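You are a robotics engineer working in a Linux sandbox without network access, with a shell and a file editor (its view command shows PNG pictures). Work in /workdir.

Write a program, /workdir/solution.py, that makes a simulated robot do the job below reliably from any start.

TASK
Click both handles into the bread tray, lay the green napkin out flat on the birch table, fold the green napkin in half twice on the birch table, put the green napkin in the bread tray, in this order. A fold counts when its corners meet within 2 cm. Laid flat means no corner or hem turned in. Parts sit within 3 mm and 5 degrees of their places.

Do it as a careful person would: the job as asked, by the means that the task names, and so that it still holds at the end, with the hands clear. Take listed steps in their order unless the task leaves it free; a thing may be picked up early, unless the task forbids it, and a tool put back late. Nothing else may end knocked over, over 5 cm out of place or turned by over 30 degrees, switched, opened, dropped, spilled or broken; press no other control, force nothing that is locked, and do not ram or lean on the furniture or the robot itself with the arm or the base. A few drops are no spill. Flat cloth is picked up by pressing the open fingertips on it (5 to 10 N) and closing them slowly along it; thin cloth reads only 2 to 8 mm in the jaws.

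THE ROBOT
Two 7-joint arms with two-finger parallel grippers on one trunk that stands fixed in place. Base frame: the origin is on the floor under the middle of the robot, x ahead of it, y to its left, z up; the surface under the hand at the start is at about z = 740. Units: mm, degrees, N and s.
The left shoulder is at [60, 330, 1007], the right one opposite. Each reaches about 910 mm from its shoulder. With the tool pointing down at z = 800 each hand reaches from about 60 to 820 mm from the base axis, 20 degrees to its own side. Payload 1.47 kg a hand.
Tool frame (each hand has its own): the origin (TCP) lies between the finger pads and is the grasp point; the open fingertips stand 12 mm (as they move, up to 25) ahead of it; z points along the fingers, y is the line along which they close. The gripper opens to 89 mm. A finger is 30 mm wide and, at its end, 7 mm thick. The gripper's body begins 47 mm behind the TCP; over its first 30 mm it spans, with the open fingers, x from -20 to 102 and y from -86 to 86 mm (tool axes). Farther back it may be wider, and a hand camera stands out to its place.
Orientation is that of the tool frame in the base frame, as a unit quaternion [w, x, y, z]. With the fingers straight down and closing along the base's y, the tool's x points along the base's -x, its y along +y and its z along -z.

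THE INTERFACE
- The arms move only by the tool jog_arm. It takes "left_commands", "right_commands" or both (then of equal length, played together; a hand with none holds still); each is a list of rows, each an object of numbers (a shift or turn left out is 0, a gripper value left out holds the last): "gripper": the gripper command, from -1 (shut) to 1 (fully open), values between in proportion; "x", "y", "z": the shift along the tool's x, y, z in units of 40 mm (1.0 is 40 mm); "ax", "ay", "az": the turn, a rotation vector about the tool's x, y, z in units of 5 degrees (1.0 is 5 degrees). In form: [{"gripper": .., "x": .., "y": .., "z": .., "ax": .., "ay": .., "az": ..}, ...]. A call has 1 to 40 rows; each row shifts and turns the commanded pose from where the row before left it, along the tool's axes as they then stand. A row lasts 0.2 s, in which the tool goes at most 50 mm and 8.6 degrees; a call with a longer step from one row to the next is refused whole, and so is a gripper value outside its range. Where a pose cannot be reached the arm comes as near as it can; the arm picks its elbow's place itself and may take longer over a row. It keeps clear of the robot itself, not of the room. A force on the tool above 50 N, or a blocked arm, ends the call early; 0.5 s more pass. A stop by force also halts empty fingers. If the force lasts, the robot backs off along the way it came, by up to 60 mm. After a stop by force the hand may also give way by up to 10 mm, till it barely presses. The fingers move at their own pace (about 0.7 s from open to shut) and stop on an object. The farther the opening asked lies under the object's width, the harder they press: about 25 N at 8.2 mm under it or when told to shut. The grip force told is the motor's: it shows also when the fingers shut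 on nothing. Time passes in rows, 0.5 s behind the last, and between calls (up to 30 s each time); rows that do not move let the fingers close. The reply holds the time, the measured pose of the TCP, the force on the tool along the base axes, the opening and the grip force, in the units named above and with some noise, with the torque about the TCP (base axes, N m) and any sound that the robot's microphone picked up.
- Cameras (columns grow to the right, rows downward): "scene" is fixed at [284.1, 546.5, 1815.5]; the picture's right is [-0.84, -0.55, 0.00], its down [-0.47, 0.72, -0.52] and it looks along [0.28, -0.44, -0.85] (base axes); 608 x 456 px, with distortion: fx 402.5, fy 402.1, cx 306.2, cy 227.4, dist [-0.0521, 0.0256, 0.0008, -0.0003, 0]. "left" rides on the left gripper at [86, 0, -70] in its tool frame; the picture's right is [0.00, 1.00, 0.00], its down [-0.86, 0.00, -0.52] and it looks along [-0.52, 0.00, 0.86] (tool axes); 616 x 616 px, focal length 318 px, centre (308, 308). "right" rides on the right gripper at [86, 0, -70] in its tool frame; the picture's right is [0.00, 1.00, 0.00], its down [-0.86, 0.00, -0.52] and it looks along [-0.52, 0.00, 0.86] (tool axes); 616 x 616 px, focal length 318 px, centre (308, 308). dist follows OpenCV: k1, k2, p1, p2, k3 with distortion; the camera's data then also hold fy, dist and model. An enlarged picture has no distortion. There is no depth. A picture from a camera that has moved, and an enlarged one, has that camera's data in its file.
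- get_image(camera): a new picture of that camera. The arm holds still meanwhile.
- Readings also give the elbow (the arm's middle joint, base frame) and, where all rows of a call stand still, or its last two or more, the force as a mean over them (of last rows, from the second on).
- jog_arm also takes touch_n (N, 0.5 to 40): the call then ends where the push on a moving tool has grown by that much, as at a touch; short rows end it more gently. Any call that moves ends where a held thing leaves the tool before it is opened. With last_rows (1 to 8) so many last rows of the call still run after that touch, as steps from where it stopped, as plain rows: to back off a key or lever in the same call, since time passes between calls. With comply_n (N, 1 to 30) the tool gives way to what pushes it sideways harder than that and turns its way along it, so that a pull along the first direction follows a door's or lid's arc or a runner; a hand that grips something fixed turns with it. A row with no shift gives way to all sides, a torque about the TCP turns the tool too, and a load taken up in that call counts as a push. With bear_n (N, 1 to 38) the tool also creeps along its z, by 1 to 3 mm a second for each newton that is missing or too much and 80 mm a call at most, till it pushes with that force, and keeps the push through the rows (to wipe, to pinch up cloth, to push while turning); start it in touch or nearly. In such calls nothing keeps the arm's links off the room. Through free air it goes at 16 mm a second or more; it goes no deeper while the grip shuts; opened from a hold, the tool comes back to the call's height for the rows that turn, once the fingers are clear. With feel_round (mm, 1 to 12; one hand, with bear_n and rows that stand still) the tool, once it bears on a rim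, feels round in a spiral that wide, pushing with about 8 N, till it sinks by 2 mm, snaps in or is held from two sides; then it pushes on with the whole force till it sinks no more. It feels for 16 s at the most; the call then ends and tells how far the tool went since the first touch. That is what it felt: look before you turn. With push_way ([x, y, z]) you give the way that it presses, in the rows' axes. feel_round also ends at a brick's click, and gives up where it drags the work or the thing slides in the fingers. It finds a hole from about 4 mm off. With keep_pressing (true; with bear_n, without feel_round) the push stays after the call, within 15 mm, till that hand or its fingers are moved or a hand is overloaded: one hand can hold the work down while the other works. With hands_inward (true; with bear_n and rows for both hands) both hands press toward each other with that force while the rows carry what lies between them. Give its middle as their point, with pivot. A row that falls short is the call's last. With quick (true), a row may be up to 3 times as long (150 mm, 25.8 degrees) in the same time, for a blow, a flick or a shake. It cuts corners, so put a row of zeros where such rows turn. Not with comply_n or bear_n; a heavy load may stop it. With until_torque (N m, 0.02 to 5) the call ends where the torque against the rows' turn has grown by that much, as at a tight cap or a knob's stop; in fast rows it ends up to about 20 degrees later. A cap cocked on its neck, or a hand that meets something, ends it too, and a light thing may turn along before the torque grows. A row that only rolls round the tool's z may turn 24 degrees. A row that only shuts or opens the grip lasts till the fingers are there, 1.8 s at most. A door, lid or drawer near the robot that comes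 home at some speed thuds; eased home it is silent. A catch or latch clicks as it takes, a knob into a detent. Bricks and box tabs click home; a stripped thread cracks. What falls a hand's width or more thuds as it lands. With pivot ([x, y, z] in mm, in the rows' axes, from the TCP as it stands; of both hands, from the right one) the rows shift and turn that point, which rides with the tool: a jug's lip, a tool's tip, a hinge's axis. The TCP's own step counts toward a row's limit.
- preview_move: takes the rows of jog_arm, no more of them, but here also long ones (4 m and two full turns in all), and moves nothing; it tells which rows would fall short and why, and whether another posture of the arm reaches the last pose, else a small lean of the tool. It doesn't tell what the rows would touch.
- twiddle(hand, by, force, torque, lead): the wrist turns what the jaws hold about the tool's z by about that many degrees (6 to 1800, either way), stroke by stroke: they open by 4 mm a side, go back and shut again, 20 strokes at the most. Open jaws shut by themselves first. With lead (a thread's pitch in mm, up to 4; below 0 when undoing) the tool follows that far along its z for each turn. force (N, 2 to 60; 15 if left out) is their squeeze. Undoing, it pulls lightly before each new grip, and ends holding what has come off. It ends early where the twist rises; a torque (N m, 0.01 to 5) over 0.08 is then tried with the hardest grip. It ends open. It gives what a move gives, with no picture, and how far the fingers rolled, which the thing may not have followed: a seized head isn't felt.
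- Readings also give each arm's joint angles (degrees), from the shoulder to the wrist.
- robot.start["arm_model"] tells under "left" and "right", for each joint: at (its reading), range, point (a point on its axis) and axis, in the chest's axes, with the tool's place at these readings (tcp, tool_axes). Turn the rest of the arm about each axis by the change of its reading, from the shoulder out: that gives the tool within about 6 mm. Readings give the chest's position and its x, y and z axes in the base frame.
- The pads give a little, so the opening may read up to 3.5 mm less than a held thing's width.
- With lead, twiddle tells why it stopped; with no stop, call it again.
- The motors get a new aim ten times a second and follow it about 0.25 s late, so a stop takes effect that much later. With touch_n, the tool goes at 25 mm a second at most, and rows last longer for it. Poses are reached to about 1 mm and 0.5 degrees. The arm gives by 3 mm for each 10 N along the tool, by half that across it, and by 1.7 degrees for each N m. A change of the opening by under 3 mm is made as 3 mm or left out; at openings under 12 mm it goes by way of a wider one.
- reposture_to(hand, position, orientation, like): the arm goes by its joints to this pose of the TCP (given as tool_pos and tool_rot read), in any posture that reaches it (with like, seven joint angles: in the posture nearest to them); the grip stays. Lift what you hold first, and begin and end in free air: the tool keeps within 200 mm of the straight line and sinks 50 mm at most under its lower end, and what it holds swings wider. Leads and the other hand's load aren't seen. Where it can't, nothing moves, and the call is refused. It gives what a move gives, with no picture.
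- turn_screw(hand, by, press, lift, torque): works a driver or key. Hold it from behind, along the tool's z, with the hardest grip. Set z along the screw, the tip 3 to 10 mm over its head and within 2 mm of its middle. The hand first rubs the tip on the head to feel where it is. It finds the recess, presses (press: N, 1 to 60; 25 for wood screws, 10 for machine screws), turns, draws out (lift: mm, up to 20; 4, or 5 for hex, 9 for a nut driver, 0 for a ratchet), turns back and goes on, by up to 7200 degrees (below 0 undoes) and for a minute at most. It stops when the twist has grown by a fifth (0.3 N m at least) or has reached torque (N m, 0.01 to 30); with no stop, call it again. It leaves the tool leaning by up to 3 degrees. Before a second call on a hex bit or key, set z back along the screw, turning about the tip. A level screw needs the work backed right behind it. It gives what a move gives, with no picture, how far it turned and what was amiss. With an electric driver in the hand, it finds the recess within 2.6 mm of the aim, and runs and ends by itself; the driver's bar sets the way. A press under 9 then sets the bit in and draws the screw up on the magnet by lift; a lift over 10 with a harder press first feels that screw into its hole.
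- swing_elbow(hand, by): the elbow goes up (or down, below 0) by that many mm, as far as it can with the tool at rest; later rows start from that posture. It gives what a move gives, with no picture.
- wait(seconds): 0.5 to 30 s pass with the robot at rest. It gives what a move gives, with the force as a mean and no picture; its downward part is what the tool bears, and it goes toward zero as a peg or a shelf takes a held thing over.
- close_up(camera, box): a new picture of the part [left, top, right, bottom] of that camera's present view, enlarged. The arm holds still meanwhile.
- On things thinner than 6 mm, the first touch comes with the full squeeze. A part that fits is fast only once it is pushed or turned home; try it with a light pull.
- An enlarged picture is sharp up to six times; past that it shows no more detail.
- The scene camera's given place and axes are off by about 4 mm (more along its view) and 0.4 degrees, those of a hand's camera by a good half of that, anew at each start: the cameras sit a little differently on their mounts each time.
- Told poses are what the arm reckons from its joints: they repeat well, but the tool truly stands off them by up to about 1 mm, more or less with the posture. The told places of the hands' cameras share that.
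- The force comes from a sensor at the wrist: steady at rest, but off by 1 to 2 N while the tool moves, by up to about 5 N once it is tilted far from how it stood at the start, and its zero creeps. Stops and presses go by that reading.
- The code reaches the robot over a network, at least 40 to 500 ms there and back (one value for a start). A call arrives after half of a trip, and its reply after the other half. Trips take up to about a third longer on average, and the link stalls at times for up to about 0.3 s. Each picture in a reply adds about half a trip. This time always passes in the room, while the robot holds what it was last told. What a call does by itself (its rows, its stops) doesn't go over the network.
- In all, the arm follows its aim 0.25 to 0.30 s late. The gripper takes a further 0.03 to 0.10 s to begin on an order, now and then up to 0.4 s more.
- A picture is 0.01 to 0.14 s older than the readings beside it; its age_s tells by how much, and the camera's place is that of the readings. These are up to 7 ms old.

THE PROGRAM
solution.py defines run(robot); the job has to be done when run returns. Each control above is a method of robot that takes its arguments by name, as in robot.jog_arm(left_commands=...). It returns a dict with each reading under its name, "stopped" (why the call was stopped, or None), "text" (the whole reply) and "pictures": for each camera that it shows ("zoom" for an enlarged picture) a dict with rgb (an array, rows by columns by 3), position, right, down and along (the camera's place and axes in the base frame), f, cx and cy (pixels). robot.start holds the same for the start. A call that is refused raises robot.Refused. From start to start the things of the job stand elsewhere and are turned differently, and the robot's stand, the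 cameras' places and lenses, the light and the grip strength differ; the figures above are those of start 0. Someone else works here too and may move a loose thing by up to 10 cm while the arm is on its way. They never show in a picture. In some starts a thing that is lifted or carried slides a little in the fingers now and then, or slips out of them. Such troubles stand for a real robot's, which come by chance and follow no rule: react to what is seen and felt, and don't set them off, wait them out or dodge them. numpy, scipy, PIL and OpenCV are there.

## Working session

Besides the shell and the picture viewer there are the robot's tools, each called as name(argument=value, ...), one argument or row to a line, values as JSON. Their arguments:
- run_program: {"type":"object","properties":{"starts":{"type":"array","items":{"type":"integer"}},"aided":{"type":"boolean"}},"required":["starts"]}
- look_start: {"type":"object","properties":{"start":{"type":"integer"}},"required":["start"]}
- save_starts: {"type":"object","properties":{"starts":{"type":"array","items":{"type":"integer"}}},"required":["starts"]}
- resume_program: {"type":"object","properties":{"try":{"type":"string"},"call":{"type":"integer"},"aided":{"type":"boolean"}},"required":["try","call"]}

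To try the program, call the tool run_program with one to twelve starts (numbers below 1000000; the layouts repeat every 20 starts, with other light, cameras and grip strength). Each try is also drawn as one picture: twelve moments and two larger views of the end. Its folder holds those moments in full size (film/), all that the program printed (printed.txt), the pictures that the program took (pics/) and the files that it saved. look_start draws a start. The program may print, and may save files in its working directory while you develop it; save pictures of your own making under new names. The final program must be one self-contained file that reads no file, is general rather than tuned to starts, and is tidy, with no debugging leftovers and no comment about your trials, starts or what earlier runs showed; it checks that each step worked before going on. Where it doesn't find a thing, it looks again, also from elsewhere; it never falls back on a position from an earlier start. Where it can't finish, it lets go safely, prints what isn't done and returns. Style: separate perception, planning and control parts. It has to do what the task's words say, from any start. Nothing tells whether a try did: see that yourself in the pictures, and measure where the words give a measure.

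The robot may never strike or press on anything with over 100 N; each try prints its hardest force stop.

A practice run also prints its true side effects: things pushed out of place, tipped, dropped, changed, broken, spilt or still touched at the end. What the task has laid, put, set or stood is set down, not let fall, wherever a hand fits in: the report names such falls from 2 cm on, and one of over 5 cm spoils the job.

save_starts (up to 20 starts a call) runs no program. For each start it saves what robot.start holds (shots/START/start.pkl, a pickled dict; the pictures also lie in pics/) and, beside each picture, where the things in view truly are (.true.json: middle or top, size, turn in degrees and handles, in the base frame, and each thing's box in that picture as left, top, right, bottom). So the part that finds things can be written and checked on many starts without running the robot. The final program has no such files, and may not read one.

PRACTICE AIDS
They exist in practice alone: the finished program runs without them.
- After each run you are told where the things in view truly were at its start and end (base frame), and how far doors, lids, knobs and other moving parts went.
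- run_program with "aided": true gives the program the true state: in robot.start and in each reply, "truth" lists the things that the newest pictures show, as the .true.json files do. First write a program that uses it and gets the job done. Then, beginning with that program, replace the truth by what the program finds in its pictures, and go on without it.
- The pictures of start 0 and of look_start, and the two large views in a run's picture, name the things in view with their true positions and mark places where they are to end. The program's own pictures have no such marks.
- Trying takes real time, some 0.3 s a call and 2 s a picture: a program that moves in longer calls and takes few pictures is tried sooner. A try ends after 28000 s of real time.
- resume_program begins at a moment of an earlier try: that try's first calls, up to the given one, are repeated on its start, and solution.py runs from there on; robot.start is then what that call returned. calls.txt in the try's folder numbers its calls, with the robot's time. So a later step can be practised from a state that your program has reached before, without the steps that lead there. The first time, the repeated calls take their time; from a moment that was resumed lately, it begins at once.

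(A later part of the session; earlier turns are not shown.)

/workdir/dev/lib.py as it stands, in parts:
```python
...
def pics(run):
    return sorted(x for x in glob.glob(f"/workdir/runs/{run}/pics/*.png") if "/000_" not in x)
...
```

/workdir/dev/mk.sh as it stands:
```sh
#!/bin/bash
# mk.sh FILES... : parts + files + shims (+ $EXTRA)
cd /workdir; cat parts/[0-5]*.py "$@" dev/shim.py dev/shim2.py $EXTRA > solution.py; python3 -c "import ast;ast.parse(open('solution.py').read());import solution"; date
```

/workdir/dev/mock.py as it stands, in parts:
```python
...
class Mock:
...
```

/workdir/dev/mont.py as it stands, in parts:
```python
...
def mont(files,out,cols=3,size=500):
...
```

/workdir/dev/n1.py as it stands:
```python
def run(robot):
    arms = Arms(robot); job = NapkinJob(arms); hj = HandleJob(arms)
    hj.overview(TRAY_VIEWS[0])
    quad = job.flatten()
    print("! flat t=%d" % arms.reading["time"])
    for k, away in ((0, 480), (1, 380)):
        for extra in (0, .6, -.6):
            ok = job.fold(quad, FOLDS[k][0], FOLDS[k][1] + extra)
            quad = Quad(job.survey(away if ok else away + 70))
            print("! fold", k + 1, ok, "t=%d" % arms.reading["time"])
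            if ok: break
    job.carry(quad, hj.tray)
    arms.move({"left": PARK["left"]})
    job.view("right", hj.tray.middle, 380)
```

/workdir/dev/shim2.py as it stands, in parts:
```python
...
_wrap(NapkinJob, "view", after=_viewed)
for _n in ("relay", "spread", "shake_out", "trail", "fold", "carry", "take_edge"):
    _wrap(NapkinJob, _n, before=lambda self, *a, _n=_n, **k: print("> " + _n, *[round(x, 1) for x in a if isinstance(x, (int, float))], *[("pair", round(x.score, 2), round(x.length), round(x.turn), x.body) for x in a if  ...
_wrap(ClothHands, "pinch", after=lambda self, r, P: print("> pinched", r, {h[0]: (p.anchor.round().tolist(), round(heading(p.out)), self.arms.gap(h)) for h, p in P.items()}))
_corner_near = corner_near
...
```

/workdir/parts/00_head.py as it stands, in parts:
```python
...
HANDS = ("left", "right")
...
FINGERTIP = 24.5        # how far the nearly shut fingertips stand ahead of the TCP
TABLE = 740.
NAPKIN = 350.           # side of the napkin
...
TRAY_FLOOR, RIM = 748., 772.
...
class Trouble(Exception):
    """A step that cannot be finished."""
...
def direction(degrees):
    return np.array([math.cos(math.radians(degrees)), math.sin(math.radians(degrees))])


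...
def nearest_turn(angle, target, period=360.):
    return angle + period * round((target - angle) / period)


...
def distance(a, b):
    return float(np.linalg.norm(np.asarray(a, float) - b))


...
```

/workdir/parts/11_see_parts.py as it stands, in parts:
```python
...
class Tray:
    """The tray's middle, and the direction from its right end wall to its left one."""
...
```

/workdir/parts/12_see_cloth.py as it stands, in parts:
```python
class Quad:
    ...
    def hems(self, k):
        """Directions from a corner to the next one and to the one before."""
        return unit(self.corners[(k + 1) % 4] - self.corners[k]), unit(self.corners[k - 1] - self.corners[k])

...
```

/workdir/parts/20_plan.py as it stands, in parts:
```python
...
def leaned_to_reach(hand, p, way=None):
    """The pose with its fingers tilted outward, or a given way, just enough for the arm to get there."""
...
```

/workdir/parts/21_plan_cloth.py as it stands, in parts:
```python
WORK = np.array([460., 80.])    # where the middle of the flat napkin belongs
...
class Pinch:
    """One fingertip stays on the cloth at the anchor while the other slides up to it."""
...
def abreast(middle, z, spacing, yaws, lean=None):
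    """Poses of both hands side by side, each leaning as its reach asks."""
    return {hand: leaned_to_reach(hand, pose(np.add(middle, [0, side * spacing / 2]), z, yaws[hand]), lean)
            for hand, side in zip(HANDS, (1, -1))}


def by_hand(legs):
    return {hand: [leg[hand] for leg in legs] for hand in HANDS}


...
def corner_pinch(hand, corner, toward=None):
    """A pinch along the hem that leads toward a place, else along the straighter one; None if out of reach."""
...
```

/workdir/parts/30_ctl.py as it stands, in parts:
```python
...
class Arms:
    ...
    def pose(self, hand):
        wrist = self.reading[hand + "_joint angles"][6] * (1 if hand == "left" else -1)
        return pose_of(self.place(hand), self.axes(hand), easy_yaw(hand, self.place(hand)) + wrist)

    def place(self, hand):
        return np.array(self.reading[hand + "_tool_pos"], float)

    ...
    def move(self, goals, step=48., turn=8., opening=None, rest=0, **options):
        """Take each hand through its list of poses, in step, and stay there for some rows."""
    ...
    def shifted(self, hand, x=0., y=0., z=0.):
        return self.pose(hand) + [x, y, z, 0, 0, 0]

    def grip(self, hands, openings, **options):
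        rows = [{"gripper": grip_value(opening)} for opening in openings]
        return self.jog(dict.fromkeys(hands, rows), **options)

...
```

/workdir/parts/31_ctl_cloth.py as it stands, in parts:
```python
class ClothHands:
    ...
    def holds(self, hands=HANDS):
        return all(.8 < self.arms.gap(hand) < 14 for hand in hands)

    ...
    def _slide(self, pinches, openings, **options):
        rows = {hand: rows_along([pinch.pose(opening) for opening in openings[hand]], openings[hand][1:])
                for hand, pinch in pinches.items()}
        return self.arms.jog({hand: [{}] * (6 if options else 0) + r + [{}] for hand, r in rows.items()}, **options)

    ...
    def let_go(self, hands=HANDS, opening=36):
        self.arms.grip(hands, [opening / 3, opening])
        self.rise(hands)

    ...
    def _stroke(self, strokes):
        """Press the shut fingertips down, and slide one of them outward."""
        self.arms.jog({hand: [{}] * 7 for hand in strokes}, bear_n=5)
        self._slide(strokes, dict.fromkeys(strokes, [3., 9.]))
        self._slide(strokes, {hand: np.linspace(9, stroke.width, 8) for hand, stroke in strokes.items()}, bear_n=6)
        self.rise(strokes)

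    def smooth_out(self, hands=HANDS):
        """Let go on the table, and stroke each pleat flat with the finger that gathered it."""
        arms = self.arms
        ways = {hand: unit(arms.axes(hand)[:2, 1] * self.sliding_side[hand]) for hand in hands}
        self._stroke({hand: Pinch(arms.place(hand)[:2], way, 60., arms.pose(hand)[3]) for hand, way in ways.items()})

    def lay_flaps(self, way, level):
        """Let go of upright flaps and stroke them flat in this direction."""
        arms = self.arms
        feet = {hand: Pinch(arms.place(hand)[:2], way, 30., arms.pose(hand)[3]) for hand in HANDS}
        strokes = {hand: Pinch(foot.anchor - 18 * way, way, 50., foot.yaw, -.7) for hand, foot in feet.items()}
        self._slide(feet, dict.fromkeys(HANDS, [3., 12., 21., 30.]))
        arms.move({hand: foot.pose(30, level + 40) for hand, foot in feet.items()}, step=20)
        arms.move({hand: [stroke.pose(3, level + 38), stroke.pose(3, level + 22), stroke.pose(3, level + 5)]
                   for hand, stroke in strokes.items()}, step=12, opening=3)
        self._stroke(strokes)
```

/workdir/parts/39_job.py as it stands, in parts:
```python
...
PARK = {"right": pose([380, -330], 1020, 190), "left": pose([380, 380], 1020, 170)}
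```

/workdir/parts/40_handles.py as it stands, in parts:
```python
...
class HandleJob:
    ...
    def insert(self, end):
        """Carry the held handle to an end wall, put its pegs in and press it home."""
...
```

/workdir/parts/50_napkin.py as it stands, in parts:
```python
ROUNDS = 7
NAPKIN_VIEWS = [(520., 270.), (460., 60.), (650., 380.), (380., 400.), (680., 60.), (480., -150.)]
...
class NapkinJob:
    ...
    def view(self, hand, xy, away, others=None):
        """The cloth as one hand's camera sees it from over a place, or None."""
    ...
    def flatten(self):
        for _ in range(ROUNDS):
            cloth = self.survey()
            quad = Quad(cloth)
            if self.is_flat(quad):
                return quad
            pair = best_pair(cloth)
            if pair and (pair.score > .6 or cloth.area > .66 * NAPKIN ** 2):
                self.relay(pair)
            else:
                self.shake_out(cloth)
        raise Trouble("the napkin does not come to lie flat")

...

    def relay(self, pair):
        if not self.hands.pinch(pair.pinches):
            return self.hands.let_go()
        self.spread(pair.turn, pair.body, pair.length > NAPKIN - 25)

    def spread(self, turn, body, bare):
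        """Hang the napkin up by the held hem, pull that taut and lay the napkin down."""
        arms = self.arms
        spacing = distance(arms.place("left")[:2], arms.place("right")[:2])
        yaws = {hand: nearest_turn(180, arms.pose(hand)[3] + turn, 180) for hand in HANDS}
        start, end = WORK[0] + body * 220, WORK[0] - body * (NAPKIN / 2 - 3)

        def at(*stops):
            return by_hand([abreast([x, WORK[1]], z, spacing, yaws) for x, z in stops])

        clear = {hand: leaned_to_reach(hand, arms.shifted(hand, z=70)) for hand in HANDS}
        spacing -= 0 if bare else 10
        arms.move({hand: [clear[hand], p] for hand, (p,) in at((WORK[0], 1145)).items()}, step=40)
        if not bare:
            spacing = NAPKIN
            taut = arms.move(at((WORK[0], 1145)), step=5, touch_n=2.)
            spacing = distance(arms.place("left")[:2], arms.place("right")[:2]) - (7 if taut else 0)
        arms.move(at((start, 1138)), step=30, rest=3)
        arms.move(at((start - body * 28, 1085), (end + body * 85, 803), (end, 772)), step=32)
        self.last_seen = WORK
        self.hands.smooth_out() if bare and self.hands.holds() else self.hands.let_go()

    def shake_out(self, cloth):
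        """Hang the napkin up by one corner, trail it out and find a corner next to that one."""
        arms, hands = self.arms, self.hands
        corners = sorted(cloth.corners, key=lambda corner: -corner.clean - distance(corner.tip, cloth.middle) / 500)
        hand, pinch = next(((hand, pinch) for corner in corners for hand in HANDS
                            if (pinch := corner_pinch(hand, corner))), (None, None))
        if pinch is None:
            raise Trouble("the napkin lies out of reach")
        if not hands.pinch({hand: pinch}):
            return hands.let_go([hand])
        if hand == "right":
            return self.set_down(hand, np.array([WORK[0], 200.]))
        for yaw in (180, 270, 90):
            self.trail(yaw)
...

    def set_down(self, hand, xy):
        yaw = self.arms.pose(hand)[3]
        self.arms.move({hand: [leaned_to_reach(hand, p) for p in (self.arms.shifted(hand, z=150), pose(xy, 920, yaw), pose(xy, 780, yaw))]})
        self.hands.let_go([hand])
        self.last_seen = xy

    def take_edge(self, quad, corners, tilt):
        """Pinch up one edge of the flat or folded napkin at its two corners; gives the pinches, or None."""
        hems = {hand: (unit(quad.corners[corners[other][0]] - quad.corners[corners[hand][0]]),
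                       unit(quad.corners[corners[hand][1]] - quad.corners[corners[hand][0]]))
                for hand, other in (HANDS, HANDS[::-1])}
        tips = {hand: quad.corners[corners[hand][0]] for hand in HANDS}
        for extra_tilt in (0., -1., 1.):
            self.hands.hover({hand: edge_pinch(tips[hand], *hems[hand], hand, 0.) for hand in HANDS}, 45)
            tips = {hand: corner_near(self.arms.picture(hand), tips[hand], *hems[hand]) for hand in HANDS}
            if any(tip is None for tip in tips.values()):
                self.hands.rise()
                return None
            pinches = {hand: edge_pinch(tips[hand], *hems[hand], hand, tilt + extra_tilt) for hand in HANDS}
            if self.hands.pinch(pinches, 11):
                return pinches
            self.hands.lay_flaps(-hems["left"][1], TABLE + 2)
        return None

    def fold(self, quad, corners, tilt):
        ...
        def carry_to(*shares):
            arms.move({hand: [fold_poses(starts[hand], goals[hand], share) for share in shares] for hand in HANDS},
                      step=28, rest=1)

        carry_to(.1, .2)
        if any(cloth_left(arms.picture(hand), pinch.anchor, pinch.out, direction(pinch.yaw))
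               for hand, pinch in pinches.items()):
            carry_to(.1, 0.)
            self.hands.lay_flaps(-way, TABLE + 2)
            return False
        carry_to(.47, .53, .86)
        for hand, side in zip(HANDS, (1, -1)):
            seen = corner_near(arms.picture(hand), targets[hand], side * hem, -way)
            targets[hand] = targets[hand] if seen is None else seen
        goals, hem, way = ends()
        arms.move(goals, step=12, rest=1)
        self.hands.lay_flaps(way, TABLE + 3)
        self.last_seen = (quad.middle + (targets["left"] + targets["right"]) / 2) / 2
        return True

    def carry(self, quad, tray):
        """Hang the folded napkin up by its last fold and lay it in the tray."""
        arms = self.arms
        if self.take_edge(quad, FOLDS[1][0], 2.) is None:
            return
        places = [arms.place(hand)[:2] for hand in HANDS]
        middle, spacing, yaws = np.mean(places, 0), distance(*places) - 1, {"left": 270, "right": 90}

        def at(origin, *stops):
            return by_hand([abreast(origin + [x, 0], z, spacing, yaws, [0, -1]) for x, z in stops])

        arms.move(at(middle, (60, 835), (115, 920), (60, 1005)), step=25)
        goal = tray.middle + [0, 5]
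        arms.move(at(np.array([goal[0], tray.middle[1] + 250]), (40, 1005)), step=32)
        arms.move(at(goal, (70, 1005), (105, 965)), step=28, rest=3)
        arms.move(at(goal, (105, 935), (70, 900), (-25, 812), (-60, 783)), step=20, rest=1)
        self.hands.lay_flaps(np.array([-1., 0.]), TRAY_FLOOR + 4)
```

View /workdir/tmp/m.png

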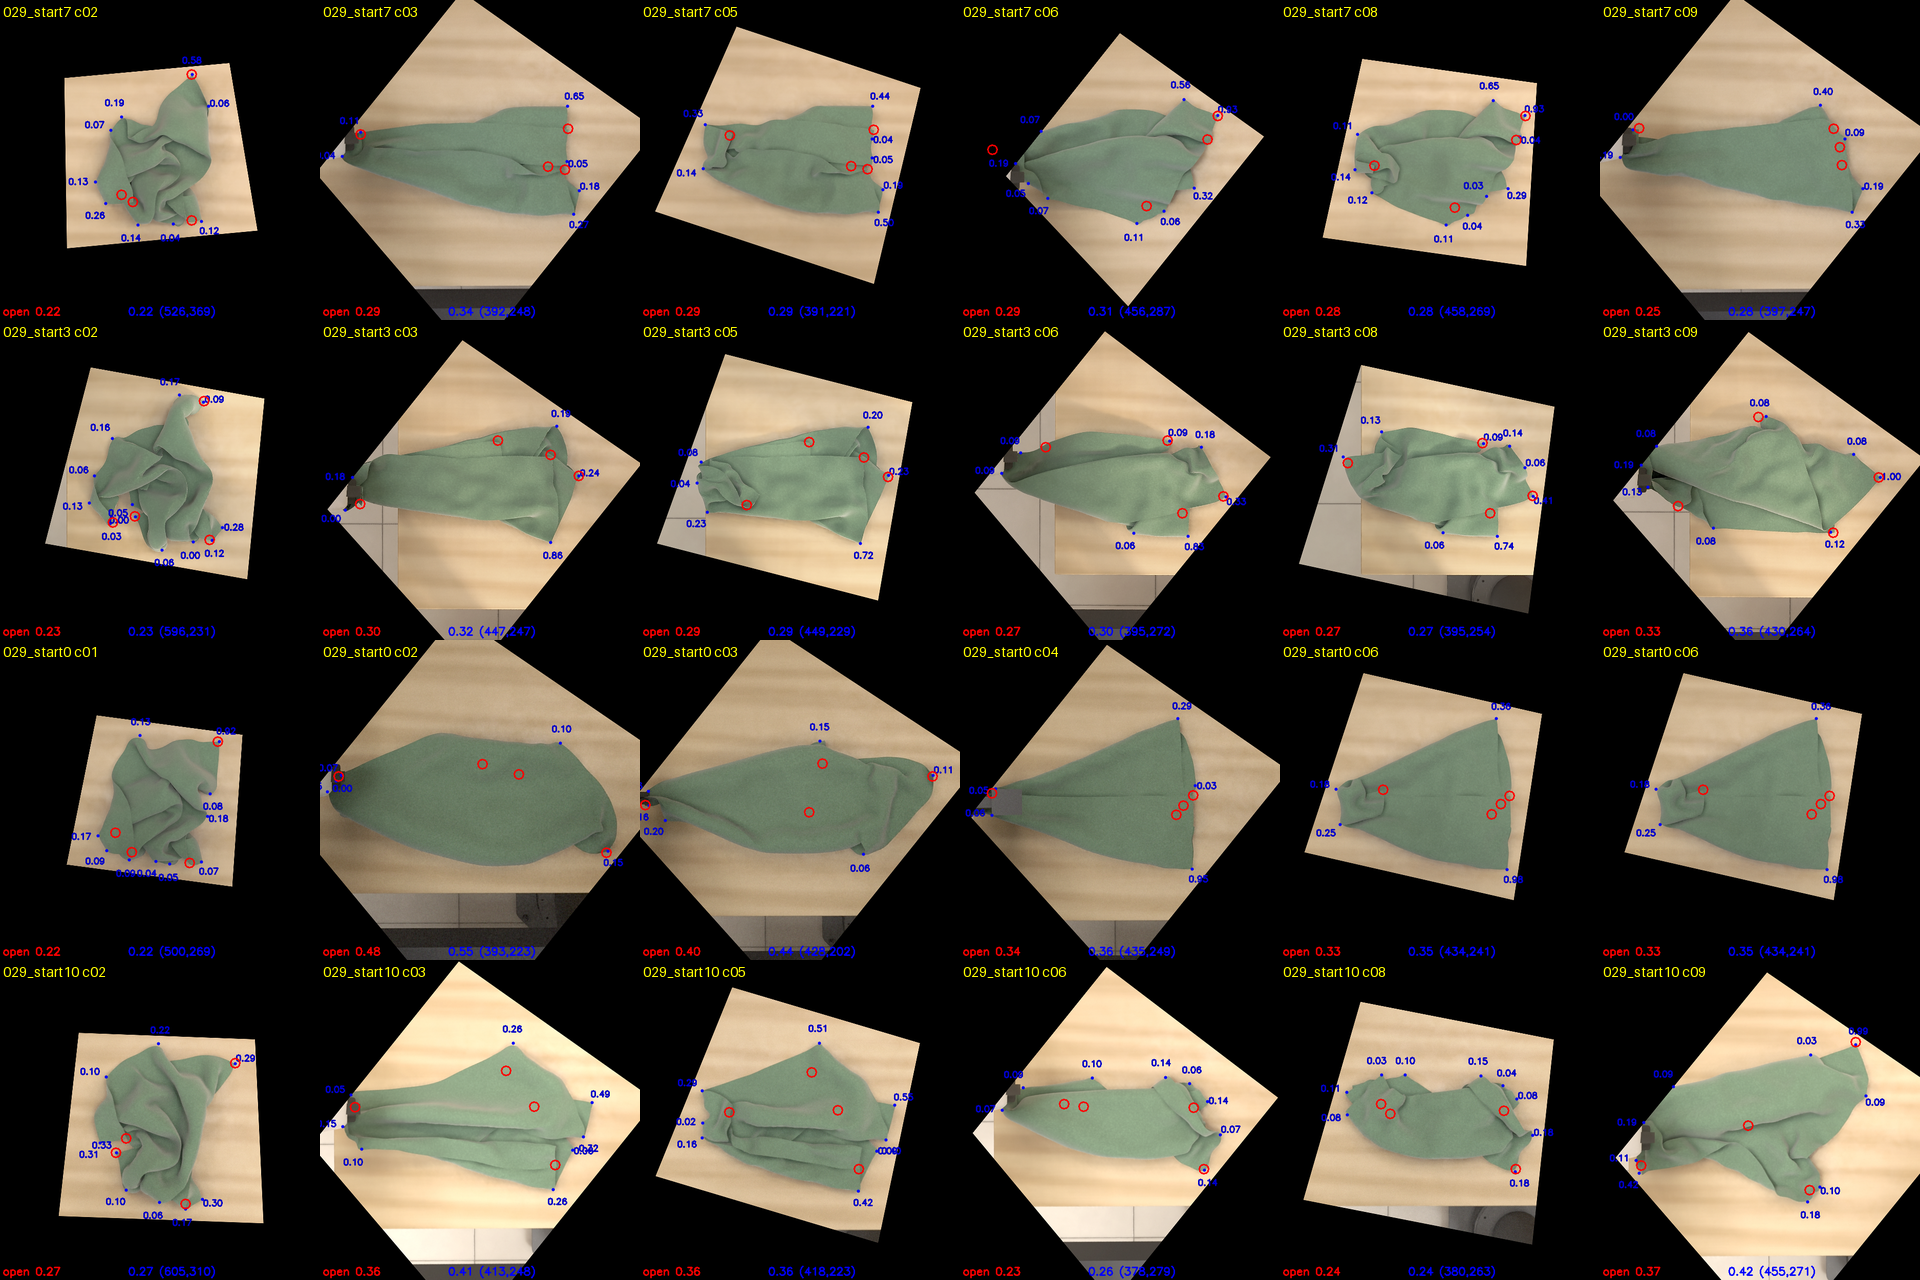

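```bash
cd /workdir; grep -A22 -m1 "shake_out" runs/029_start0/log.txt | sed -E 's/ M\[[^]]*\]//g' | cut -c1-220; grep -n "trail\|1245\|1215" dev/e[5-9].py dev/e1[0-2].py dev/common.py | cut -c1-220 | head -20
```

```text
> shake_out
    #6 t=15.4 jog_arm  | l [561.5, 181.1, 813.0, 87.1, 0.2, 0.1] F[0.3, -0.4, 0.2] g35.1/0
    #7 t=17.2 jog_arm  | l [559.1, 181.7, 769.3, 87.2, -0.0, -0.3] F[0.0, -0.1, 0.1] g35.1/0
    #8 t=20.5 jog_arm {'bear_n': 7} | l [544.7, 181.9, 765.2, 87.1, 0.6, -0.3] F[1.9, -0.2, 6.4] g2.0/25
    #9 t=21.8 jog_arm  | l [541.7, 182.3, 768.3, 87.6, -0.2, -0.1] F[-0.1, -0.2, 0.1] g2.0/25
> pinched True {'l': ([542.0, 182.0], -3, 2.0)}
> trail 180
    #10 t=26.7 jog_arm  | l [427.6, -99.4, 1244.6, 179.7, 8.5, -9.7] F[-0.0, -0.6, -0.4] g2.0/25
    #11 t=31.5 jog_arm  | l [429.6, 398.5, 847.0, 180.0, -0.1, -0.3] F[0.1, -0.5, -0.2] g2.0/25
    #12 t=34.0 jog_arm  | r [390.9, 79.5, 1149.9, 231.0, 9.2, 11.7] F[-0.2, -0.1, -0.4] g88.9/0
c02 right area 0.55 true [[450, 219, 741], [316, 30, 761], [434, 162, 743], [431, 402, 808]] 0.48
q  t=34 [[277, 39], [478, 32], [492, 376], [337, 464]] sides [201. 344. 179. 429.] gaps [34. 42. 26. 41.] waves [70. 36. 94. 41.]
    #15 t=38.1 jog_arm  | r [381.3, -329.6, 1020.3, 190.0, -0.2, 0.1] F[0.2, 0.2, 0.0] g88.9/0
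> trail 270
    #16 t=43.0 jog_arm  | l [429.5, -100.8, 1244.5, 270.1, 8.6, -9.6] F[0.0, -0.7, -0.4] g2.0/25
    #17 t=47.8 jog_arm  | l [430.5, 400.4, 848.1, 269.8, 0.2, -0.3] F[0.0, -0.4, 0.0] g2.0/24
    #18 t=51.1 jog_arm  | r [388.3, 78.0, 1148.8, 231.3, 9.5, 11.6] F[-0.1, 0.0, 0.2] g88.9/0
c03 right area 0.44 true [[409, 188, 740], [464, 1, 761], [485, 167, 742], [421, 399, 813]] 0.4
q  t=51 [[340, 53], [515, -6], [489, 304], [382, 521]] sides [185. 311. 242. 470.] gaps [24. 36.  1. 86.] waves [113.  20.  93.  26.]
    #21 t=55.2 jog_arm  | r [380.1, -328.6, 1020.8, 190.0, -0.1, -0.0] F[0.2, 0.3, 0.3] g88.9/0
> trail 90
    #22 t=62.3 jog_arm  | l [431.8, -102.2, 1243.5, 90.1, 8.2, -9.8] F[0.0, -0.5, -0.3] g2.0/24
    #23 t=67.1 jog_arm  | l [431.2, 403.3, 850.8, 90.1, 0.3, 0.2] F[-0.2, -0.3, -0.4] g2.0/26
dev/e5.py:28:def trail_out(arms, yaw):
dev/e5.py:31:    arms.move({"left": [L(pose(here, max(here[2], 900), here[3])), L(pose([430, 60], 1245, yaw)), L(pose([430, -110], 1245, yaw))]})
dev/e5.py:33:    arms.move({"left": [L(pose([430, -30], 1215, yaw)), L(pose([430, 170], 1020, yaw)), pose([430, 340], 860, yaw), pose([430, 400], 850, yaw)]}, step=36)
dev/e5.py:90:            trail_out(arms, yaw)
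```

View /workdir/runs/029_start0/film.png

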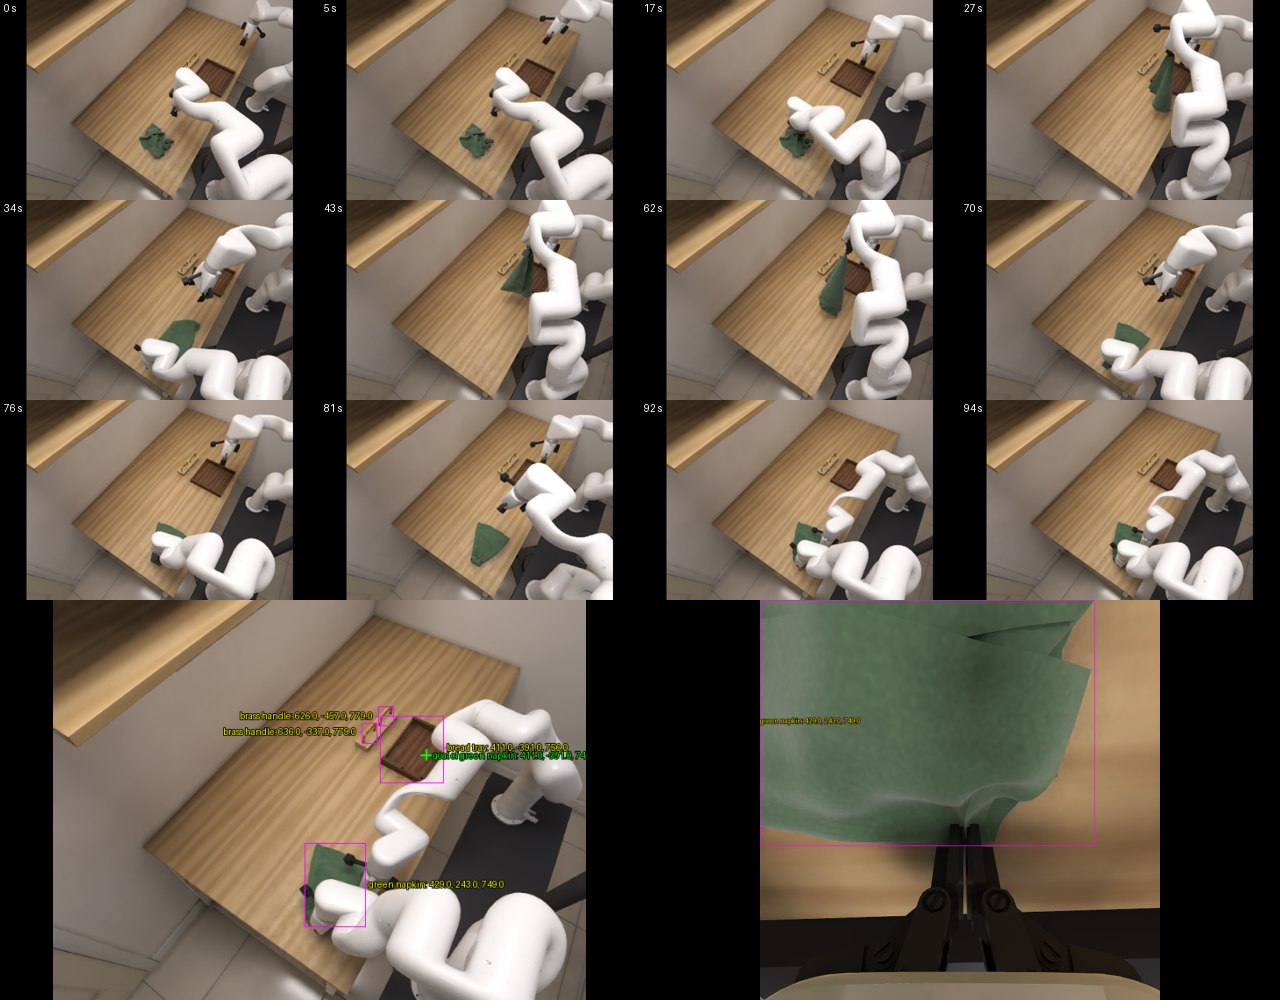

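```bash
cd /workdir; python3 - <<'E'
f='parts/50_napkin.py'
s=open(f).read()
i=s.index("    def relay(self, pair):"); j=s.index("    def set_down(")
s=s[:i]+'''    def relay(self, pair):
        """Lift the napkin by two neighbouring corners and lay it down anew."""
        if not self.hands.pinch(pair.pinches):
            return self.hands.let_go()
        bare = pair.length > NAPKIN - 25
        self.hang(pair.turn, None if bare else NAPKIN)
        self.lay(pair.body)
        self.hands.smooth_out() if bare and self.hands.holds() else self.hands.let_go()

    def spacing(self):
        return distance(self.arms.place("left")[:2], self.arms.place("right")[:2])

    def hang(self, turn, widest):
        """Hold the napkin up between the hands; with a widest spacing, pull it taut."""
        arms = self.arms
        yaws = {hand: nearest_turn(180, arms.pose(hand)[3] + turn, 180) for hand in HANDS}
        clear = {hand: leaned_to_reach(hand, arms.shifted(hand, z=70)) for hand in HANDS}
        arms.move(by_hand([clear, abreast(WORK, 1145, self.spacing() - (10 if widest else 0), yaws)]), step=40, rest=1)
        if widest and arms.move(abreast(WORK, 1145, widest, yaws), step=5, touch_n=2.):
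            arms.move(abreast(WORK, 1145, self.spacing() - 7, yaws))

    def lay(self, body, drop=NAPKIN):
        """Lay the hanging napkin down, beyond the hands (body 1) or before them (-1)."""
        arms, spacing = self.arms, self.spacing()
        yaws = {hand: nearest_turn(180, arms.pose(hand)[3], 180) for hand in HANDS}
        start, end, top = WORK[0] + body * 220, WORK[0] - body * (NAPKIN / 2 - 3), TABLE + FINGERTIP + drop + 24

        def at(*stops):
            return by_hand([abreast([x, WORK[1]], z, spacing, yaws) for x, z in stops])

        arms.move(at((start, top)), step=30, rest=3)
        arms.move(at((start - body * 28, top - 53), (end + body * 85, 803), (end, 772)), step=32)
        self.last_seen = WORK

    def shake_out(self, cloth):
        """Get two neighbouring corners of the crumpled napkin into the hands, and spread it by them."""
        hands = self.hands
        corners = sorted(cloth.corners, key=lambda corner: -corner.clean - distance(corner.tip, cloth.middle) / 500)
        hand, pinch = next(((hand, pinch) for hand in HANDS for corner in corners
                            if (pinch := corner_pinch(hand, corner))), (None, None))
        if pinch is None:
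            raise Trouble("the napkin lies out of reach")
        if not hands.pinch({hand: pinch}):
            return hands.let_go([hand])
        if hand == "right":
            return self.set_down(hand, np.array([WORK[0], 200.]))
        self.trail()
        if not self.take_tip():
            return self.set_down("left", np.array([430., 330.]))
        self.hang(0., 480.)
        self.lay(1., min(NAPKIN, NAPKIN ** 2 / (self.spacing() + 40)))
        hands.let_go(["left"])
        if hands.holds(["right"]) and self.take_neighbour():
            self.hang(0., NAPKIN)
            self.lay(-1.)
        hands.let_go()

    def trail(self):
        """Let the napkin hang from the left hand, and draw its lowest corner out along the table."""
        arms = self.arms
        yaw = np.clip(arms.pose("left")[3], 90, 270)
        stops = ((60, 1250), (-125, 1250), (270, 1020), (370, 900), (400, 880))
        legs = [leaned_to_reach("left", p) for p in [arms.shifted("left", z=80), *(pose([430, y], z, yaw) for y, z in stops)]]
        arms.move({"left": legs[:3]}, rest=3)
        arms.move({"left": legs[3:]}, step=30)

    def take_tip(self):
        """The right hand takes the corner that trails farthest behind the left one."""
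        held = self.arms.place("left")[:2]
        for _ in range(3):
            wedge = self.view("right", [430, 110], 480) if self.hands.holds(["left"]) else None
            tips = [(corner.clean + distance(corner.tip, held) / 60, corner_pinch("right", corner, held))
                    for corner in (wedge.corners if wedge else []) if held[1] - corner.tip[1] > 160]
            _, pinch = max((tip for tip in tips if tip[1]), key=lambda tip: tip[0], default=(0, None))
            if pinch is None:
                break
            if self.hands.pinch({"right": pinch}):
                return True
            self.hands.let_go(["right"])
        self.arms.move({"right": PARK["right"]})
        return False

    def take_neighbour(self):
        """The left hand takes a corner that is one hem away from the right hand."""
        held = self.arms.place("right")[:2]
        for _ in range(3):
            cloth = self.view("left", WORK + [20, 40], 520)
            tips = [(corner.clean + (corner.tip[0] - held[0]) / 150, corner_pinch("left", corner, held))
                    for corner in (cloth.corners if cloth else []) if 240 < distance(corner.tip, held) < NAPKIN + 10]
            _, pinch = max((tip for tip in tips if tip[1]), key=lambda tip: tip[0], default=(0, None))
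            if pinch is None:
                break
            if self.hands.pinch({"left": pinch}):
                return True
            self.hands.let_go(["left"])
        return False

'''+s[j:]
s=s.replace("(pair.score > .6 or cloth.area > .66 * NAPKIN ** 2)","cloth.area > .6 * NAPKIN ** 2").replace("ROUNDS = 7","ROUNDS = 5")
open(f,'w').write(s)
s=open('dev/shim2.py').read()
s=s.replace('("relay", "spread", "shake_out", "trail", "fold", "carry", "take_edge")','("relay", "hang", "lay", "shake_out", "fold", "carry")').replace('("pair", round(x.score, 2), round(x.length), round(x.turn), x.body)','"pair %.2f %d %d %d" % (x.score, x.length, x.turn, x.body)')
open('dev/shim2.py','w').write(s)
E
cat > dev/brief.sh <<'E'
#!/bin/bash
# brief.sh RUNNO : one line for each start
cd /workdir; for d in $(ls -d runs/$1_* | sort -t t -k3 -n); do echo "${d#*start}: $(grep -E '^(c[0-9]|>|!|.*stopped|.*Error|.*Trouble:)' $d/log.txt | grep -v '^> corner' | sed -E "s/ true .*\] / /; s/area //; s/> pinched (True|False) /P/; s/\{?'(.)': \(\[([0-9.-]+), ([0-9.-]+)\], (-?[0-9]+), ([0-9.]+)\)\}?/\1\5/g; s/> //; s/.*stopped([^|]{0,25}).*/STOP\1/; s/ (left|right) / /; s/(behind [A-Za-z]+).*/\1/; s/^c([0-9]+) [0-9.]+ /c\1=/" | cut -c1-60 | tr '\n' ';')"; done; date
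E
chmod +x dev/brief.sh
cat > dev/pics.py <<'E'
# pics.py RUN cols size start:k,k,k ... (or start:all)
import sys,glob; sys.path.insert(0,'/workdir/dev'); from mont import mont
run,cols,size=sys.argv[1],int(sys.argv[2]),int(sys.argv[3]); fs=[]
for a in sys.argv[4:]:
    s,l=a.split(':'); d=f'/workdir/runs/{run}_start{s}'
    fs+=sorted(glob.glob(d+'/c[0-9][0-9].png')) if l=='all' else [f'{d}/c{int(k):02d}.png' if k.isdigit() else glob.glob(f'{d}/{k}*.png')[0] for k in l.split(',')]
mont(fs,'/workdir/tmp/m.png',cols,size)
E
dev/mk.sh dev/n1.py; cat dev/mock.py | head -60
```

```text
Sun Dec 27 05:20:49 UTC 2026
"""Kinematic stand-in for the robot: catches coding errors only."""
import sys, os, pickle, numpy as np, cv2, importlib.util
from scipy.spatial.transform import Rotation as Ro
spec=importlib.util.spec_from_file_location('sol','/workdir/solution.py'); S=importlib.util.module_from_spec(spec); sys.modules['sol']=S; spec.loader.exec_module(S)
class Mock:
    class Refused(Exception): pass
    def __init__(s, shapes, start=1):
        s.start=pickle.load(open(f'/workdir/shots/{start}/start.pkl','rb')); s.r=dict(s.start); s.shapes=shapes; s.k=-1; s.t=0
        s.P={h:np.array(s.r[h+'_tool_pos']) for h in S.HANDS}
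        s.R={h:Ro.from_quat(np.roll(s.r[h+'_tool_rot'],-1)).as_matrix() for h in S.HANDS}
        s.gap={h:88.9 for h in S.HANDS}; s.j7={h:s.r[h+'_joint angles'][6] for h in S.HANDS}
    def out(s,stopped=None,pics={}):
        r=dict(s.r); r['time']=s.t; r['stopped']=stopped; r['pictures']=pics; r['text']=''
        for h in S.HANDS:
            r[h+'_tool_pos']=s.P[h].tolist(); r[h+'_tool_rot']=np.roll(Ro.from_matrix(s.R[h]).as_quat(),1).tolist()
            r[h+'_finger_gap']=s.gap[h]; r[h+'_gripper_force']=25 if s.gap[h]<3 else 0; r[h+'_joint angles']=[0]*6+[s.j7[h]]
        return r
    def jog_arm(s,left_commands=None,right_commands=None,**kw):
        if left_commands and right_commands: assert len(left_commands)==len(right_commands)
        for h,rows in (('left',left_commands),('right',right_commands)):
            if rows is None: continue
            assert 1<=len(rows)<=40
            if 'touch_n' in kw: rows=rows[:len(rows)//2+1]
            for w in rows:
                d=np.array([w.get(k,0) for k in 'xyz'])*40; a=np.array([w.get('a'+k,0) for k in 'xyz'])*5
                q=3 if kw.get('quick') else 1
                assert np.linalg.norm(d)<=50*q and np.linalg.norm(a)<=8.6*q,(d,a)
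                e0=S.easy_yaw(h,s.P[h])
                s.P[h]=s.P[h]+s.R[h]@d; s.R[h]=s.R[h]@Ro.from_rotvec(a,degrees=True).as_matrix()
                s.j7[h]+=(-a[2]-(S.easy_yaw(h,s.P[h])-e0))*(1 if h=='left' else -1)
                if abs(s.j7[h])>172: print('!WRIST',h,s.j7[h])
                z=s.R[h][:,2]; o=s.P[h]-247*z-S.SHOULDER[h]; w_=np.hypot(o@z,np.linalg.norm(o-(o@z)*z)-76)
                if w_>640: print('!REACH',h,s.P[h].round(),round(w_))
                if 'gripper' in w: assert -1<=w['gripper']<=1; s.gap[h]=max(2.,(w['gripper']+1)*44.45)
            n=len(rows)
        s.t+=.5+.2*n
        return s.out('touch' if 'touch_n' in kw else None)
    def wait(s,seconds): s.t+=seconds; return s.out()
    def render(s,h,box=None):
        R=s.R[h]; d=dict(position=s.P[h]+R@[86,0,-70],right=R[:,1],down=R@[-.856,0,-.517],along=R@[-.517,0,.856],f=318.,cx=308.,cy=308.)
        if box: k=616/(box[2]-box[0]); d.update(f=318*k,cx=(308-box[0])*k,cy=(308-box[1])*k)
        d['rgb']=np.zeros((616,616,3),np.uint8)+np.uint8([200,162,115])
        p=S.Picture(d); sh=np.array(s.shapes[min(s.k,len(s.shapes)-1)],float)
        cv2.fillPoly(d['rgb'],[(p.pixels(np.c_[sh,np.full(len(sh),741)])*16).astype(np.int32)],(70,95,70),cv2.LINE_AA,4)
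        return d
    def get_image(s,camera): s.k+=1; return s.out(pics={camera:s.render(camera)})
    def close_up(s,camera,box): return dict(stopped=None,text='',pictures={'zoom':s.render(camera,box)})
def go(shapes,start=1):
    os.makedirs('/workdir/tmp/mock',exist_ok=True); os.chdir('/workdir/tmp/mock'); S.run(Mock(shapes,start))
heap=[[420,220],[600,200],[580,340],[430,350]]
wedge=[[430,390],[330,100],[430,-20],[530,90]]
half=[[660,220],[660,-80],[400,-100],[360,230]]
flat=[[680,240],[680,-100],[340,-100],[340,240]]
if __name__=='__main__': go([heap,wedge,half,flat])
```

```bash
cd /workdir; cat > dev/mock2.py <<'E'
import sys; sys.path.insert(0,'/workdir/dev'); from mock import *
import inspect
tri=[[290,-150],[540,80],[290,300]]; sq=[[285,-95],[637,-95],[637,257],[285,257]]; h1=[[285,80],[637,80],[637,257],[285,257]]; h2=[[460,80],[637,80],[637,257],[460,257]]
state=dict(shape=heap)
class M(Mock):
    def get_image(s,camera):
        st=[f.function for f in inspect.stack()]
        sh=wedge if 'take_tip' in st else tri if 'take_neighbour' in st else state['shape']
        s.shapes=[sh]; return Mock.get_image(s,camera)
def after(name,*shapes):
    f=getattr(S.NapkinJob,name); it=iter(shapes)
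    def g(*a,**k):
        r=f(*a,**k); state['shape']=next(it); return r
    setattr(S.NapkinJob,name,g)
after('shake_out',flat); after('relay',sq); after('fold',h1,h2)
S.cloth_left=lambda *a: False
S.find_tray=lambda *a: S.Tray(np.array([379.,-484]),np.array([0,1.]))
os.makedirs('/workdir/tmp/mock',exist_ok=True); os.chdir('/workdir/tmp/mock'); S.run(M([heap],1))
E
python3 dev/mock2.py | cut -c1-900; grep -E "^>" tmp/mock/log.txt | cut -c1-120
```

```text
File "/workdir/solution.py", line 1455, in run
    _run(robot)
    ~~~~^^^^^^^
  File "/workdir/solution.py", line 1385, in run
    quad = job.flatten()
  File "/workdir/solution.py", line 1194, in flatten
    self.relay(pair)
    ~~~~~~~~~~^^^^^^
  File "/workdir/dev/mock2.py", line 13, in g
    r=f(*a,**k); state['shape']=next(it); return r
                                ~~~~^^^^
StopIteration

real 1 s;
> shake_out
> pinched True {'l': ([475.0, 309.0], 176, 2.0)}
> pinched True {'r': ([427.0, -2.0], -50, 2.0)}
> hang 0.0 480.0
> lay 1.0 258.4
> pinched True {'l': ([486.0, 17.0], 42, 2.0)}
> hang 0.0 350.0
> lay -1.0
> relay pair 1.47 341 0 1
> pinched True {'l': ([324.0, 161.0], 90, 2.0), 'r': ([324.0, -80.0], -90, 2.0)}
> hang -0.1
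> lay 1.0
> relay pair 1.48 352 0 1
> pinched True {'l': ([269.0, 178.0], 90, 2.0), 'r': ([269.0, -75.0], -90, 2.0)}
> hang -0.0
> lay 1.0
```

```bash
cd /workdir; sed -i 's/^S.cloth_left=/S.finger_offset=lambda *a: 0.\nS.cloth_left=/' dev/mock2.py; python3 dev/mock2.py | cut -c1-900; grep -E "^>" tmp/mock/log.txt | cut -c1-120 | tail -22
```

```text
tion.py", line 1327, in fold
    pinches = self.take_edge(quad, corners, tilt)
  File "/workdir/solution.py", line 1319, in take_edge
    if self.hands.pinch(pinches, 11):
       ~~~~~~~~~~~~~~~~^^^^^^^^^^^^^
  File "/workdir/solution.py", line 1477, in g
    if after: after(self, r, *a, **k)
              ~~~~~^^^^^^^^^^^^^^^^^^
TypeError: <lambda>() takes 3 positional arguments but 4 were given

real 1 s; ! flat t=106
> shake_out
> pinched True {'l': ([480.0, 344.0], 176, 2.0)}
> pinched True {'r': ([400.0, 20.0], -50, 2.0)}
> hang 0.0 480.0
> lay 1.0 264.3
> pinched True {'l': ([502.0, 48.0], 42, 2.0)}
> hang 0.0 350.0
> lay -1.0
> relay pair 1.47 341 0 1
> pinched True {'l': ([342.0, 191.0], 90, 2.0), 'r': ([343.0, -51.0], -90, 2.0)}
> hang -0.1
> lay 1.0
> fold 1.0
> corner [637.4 -95.3] -> [637.9 -95.3] true None
> corner [284.9 -95.4] -> [284.4 -94.9] true None
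```

```bash
cd /workdir; sed -i 's/after=lambda self, r, P: print/after=lambda self, r, P, *a: print/' dev/shim2.py; dev/mk.sh dev/n1.py; python3 dev/mock2.py | cut -c1-900; grep -E "^>" tmp/mock/log.txt | cut -c1-120 | tail -8
```

```text
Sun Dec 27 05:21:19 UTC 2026
real 2 s; ! flat t=106 ! fold 1 True t=140 ! fold 2 True t=170 !WRIST left 172.25363664089815 !WRIST left 173.0431860220417 !WRIST left 173.84120180222484 !WRIST left 174.64750636180827 !WRIST left 174.64750636180827 !WRIST left 174.9587028505561 !WRIST left 175.2712515470496 !WRIST left 175.590260759478 !WRIST left 175.590260759478 !WRIST left 175.62550921711446 !REACH left [ 305. -403.  794.] 653 !WRIST left 175.66077170058634 !REACH left [ 304. -403.  805.] 675 !WRIST left 175.69604819153795 !REACH left [ 304. -403.  816.] 699 !WRIST left 174.95383826414115 !REACH left [ 315. -403.  815.] 703 !WRIST left 174.21824394728355 !REACH left [ 325. -403.  815.] 707 !WRIST left 173.48941638860293 !REACH left [ 336. -403.  814.] 711 !WRIST left 173.48941638860293 !REACH left [ 336. -403.  806.] 710 !WRIST left 173.48941638860293 !REACH left [ 336. -403.  798.] 710 !WRIST left 173.4894163886029
> corner [285.   79.8] -> [285.   79.3] true None
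> pinched True {'l': ([313.0, 245.0], 180, 2.0), 'r': ([313.0, 92.0], -180, 2.0)}
> corner [637.5 257.1] -> [637.  257.1] true None
> corner [637.   79.8] -> [636.5  79.3] true None
> carry
> corner [460.  257.1] -> [460.  257.6] true None
> corner [460.   79.9] -> [460.   79.4] true None
> pinched True {'l': ([488.0, 245.0], -180, 2.0), 'r': ([488.0, 92.0], 180, 2.0)}
```

```bash
cd /workdir; python3 - <<'E'
def sub(f,a,b):
    s=open(f).read(); assert s.count(a)==1,(f,a,s.count(a)); open(f,'w').write(s.replace(a,b))
f='parts/31_ctl_cloth.py'
s=open(f).read()
i=s.index("    def lay_flaps")
s=s[:i]+'''    def iron(self, feet, way, level):
        """Stroke upright flaps flat in this direction, from behind the places where they stand."""
        arms = self.arms
        strokes = {hand: Pinch(foot - 18 * way, way, 50., arms.pose(hand)[3], -.7) for hand, foot in feet.items()}
        arms.move({hand: [stroke.pose(3, level + 38), stroke.pose(3, level + 22), stroke.pose(3, level + 5)]
                   for hand, stroke in strokes.items()}, step=14, opening=3)
        self._stroke(strokes)

    def lay_flaps(self, way):
        """Let go of upright flaps on the table, and stroke them flat in this direction."""
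        arms = self.arms
        feet = {hand: Pinch(arms.place(hand)[:2], way, 30., arms.pose(hand)[3]) for hand in HANDS}
        self._slide(feet, dict.fromkeys(HANDS, [3., 12., 21., 30.]))
        arms.move({hand: foot.pose(30, TABLE + 43) for hand, foot in feet.items()}, step=20)
        self.iron({hand: foot.anchor for hand, foot in feet.items()}, way, TABLE + 3)


'''
open(f,'w').write(s)
f='parts/50_napkin.py'
sub(f,'lay_flaps(-hems["left"][1], TABLE + 2)','lay_flaps(-hems["left"][1])')
sub(f,'lay_flaps(-way, TABLE + 2)','lay_flaps(-way)')
sub(f,'lay_flaps(way, TABLE + 3)','lay_flaps(way)')
sub(f,'''        self.hands.lay_flaps(np.array([-1., 0.]), TRAY_FLOOR + 4)
''','''        feet = [arms.place(hand)[:2] for hand in HANDS]
        arms.grip(HANDS, [12, 24])
        arms.move(at(goal, (-60, 900)), step=25)
        arms.move({"left": PARK["left"]})
        for foot in feet:
            self.hands.iron({"right": foot}, np.array([-1., 0.]), TRAY_FLOOR + 5)
''')
E
dev/mk.sh dev/n1.py; python3 dev/mock2.py | cut -c1-600
```

```text
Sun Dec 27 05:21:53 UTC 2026
real 2 s; ! flat t=106 ! fold 1 True t=140 ! fold 2 True t=170 !WRIST left 172.25363664089815 !WRIST left 173.0431860220417 !WRIST left 173.84120180222484 !WRIST left 174.64750636180827 !WRIST left 174.64750636180827 !WRIST left 174.64750636180827 !WRIST left 174.64750636180827 !WRIST left 174.64750636180827 !WRIST left 174.64750636180827 !WRIST left 174.64750636180827 !WRIST left 174.64750636180827 !WRIST left 174.64750636180827
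```

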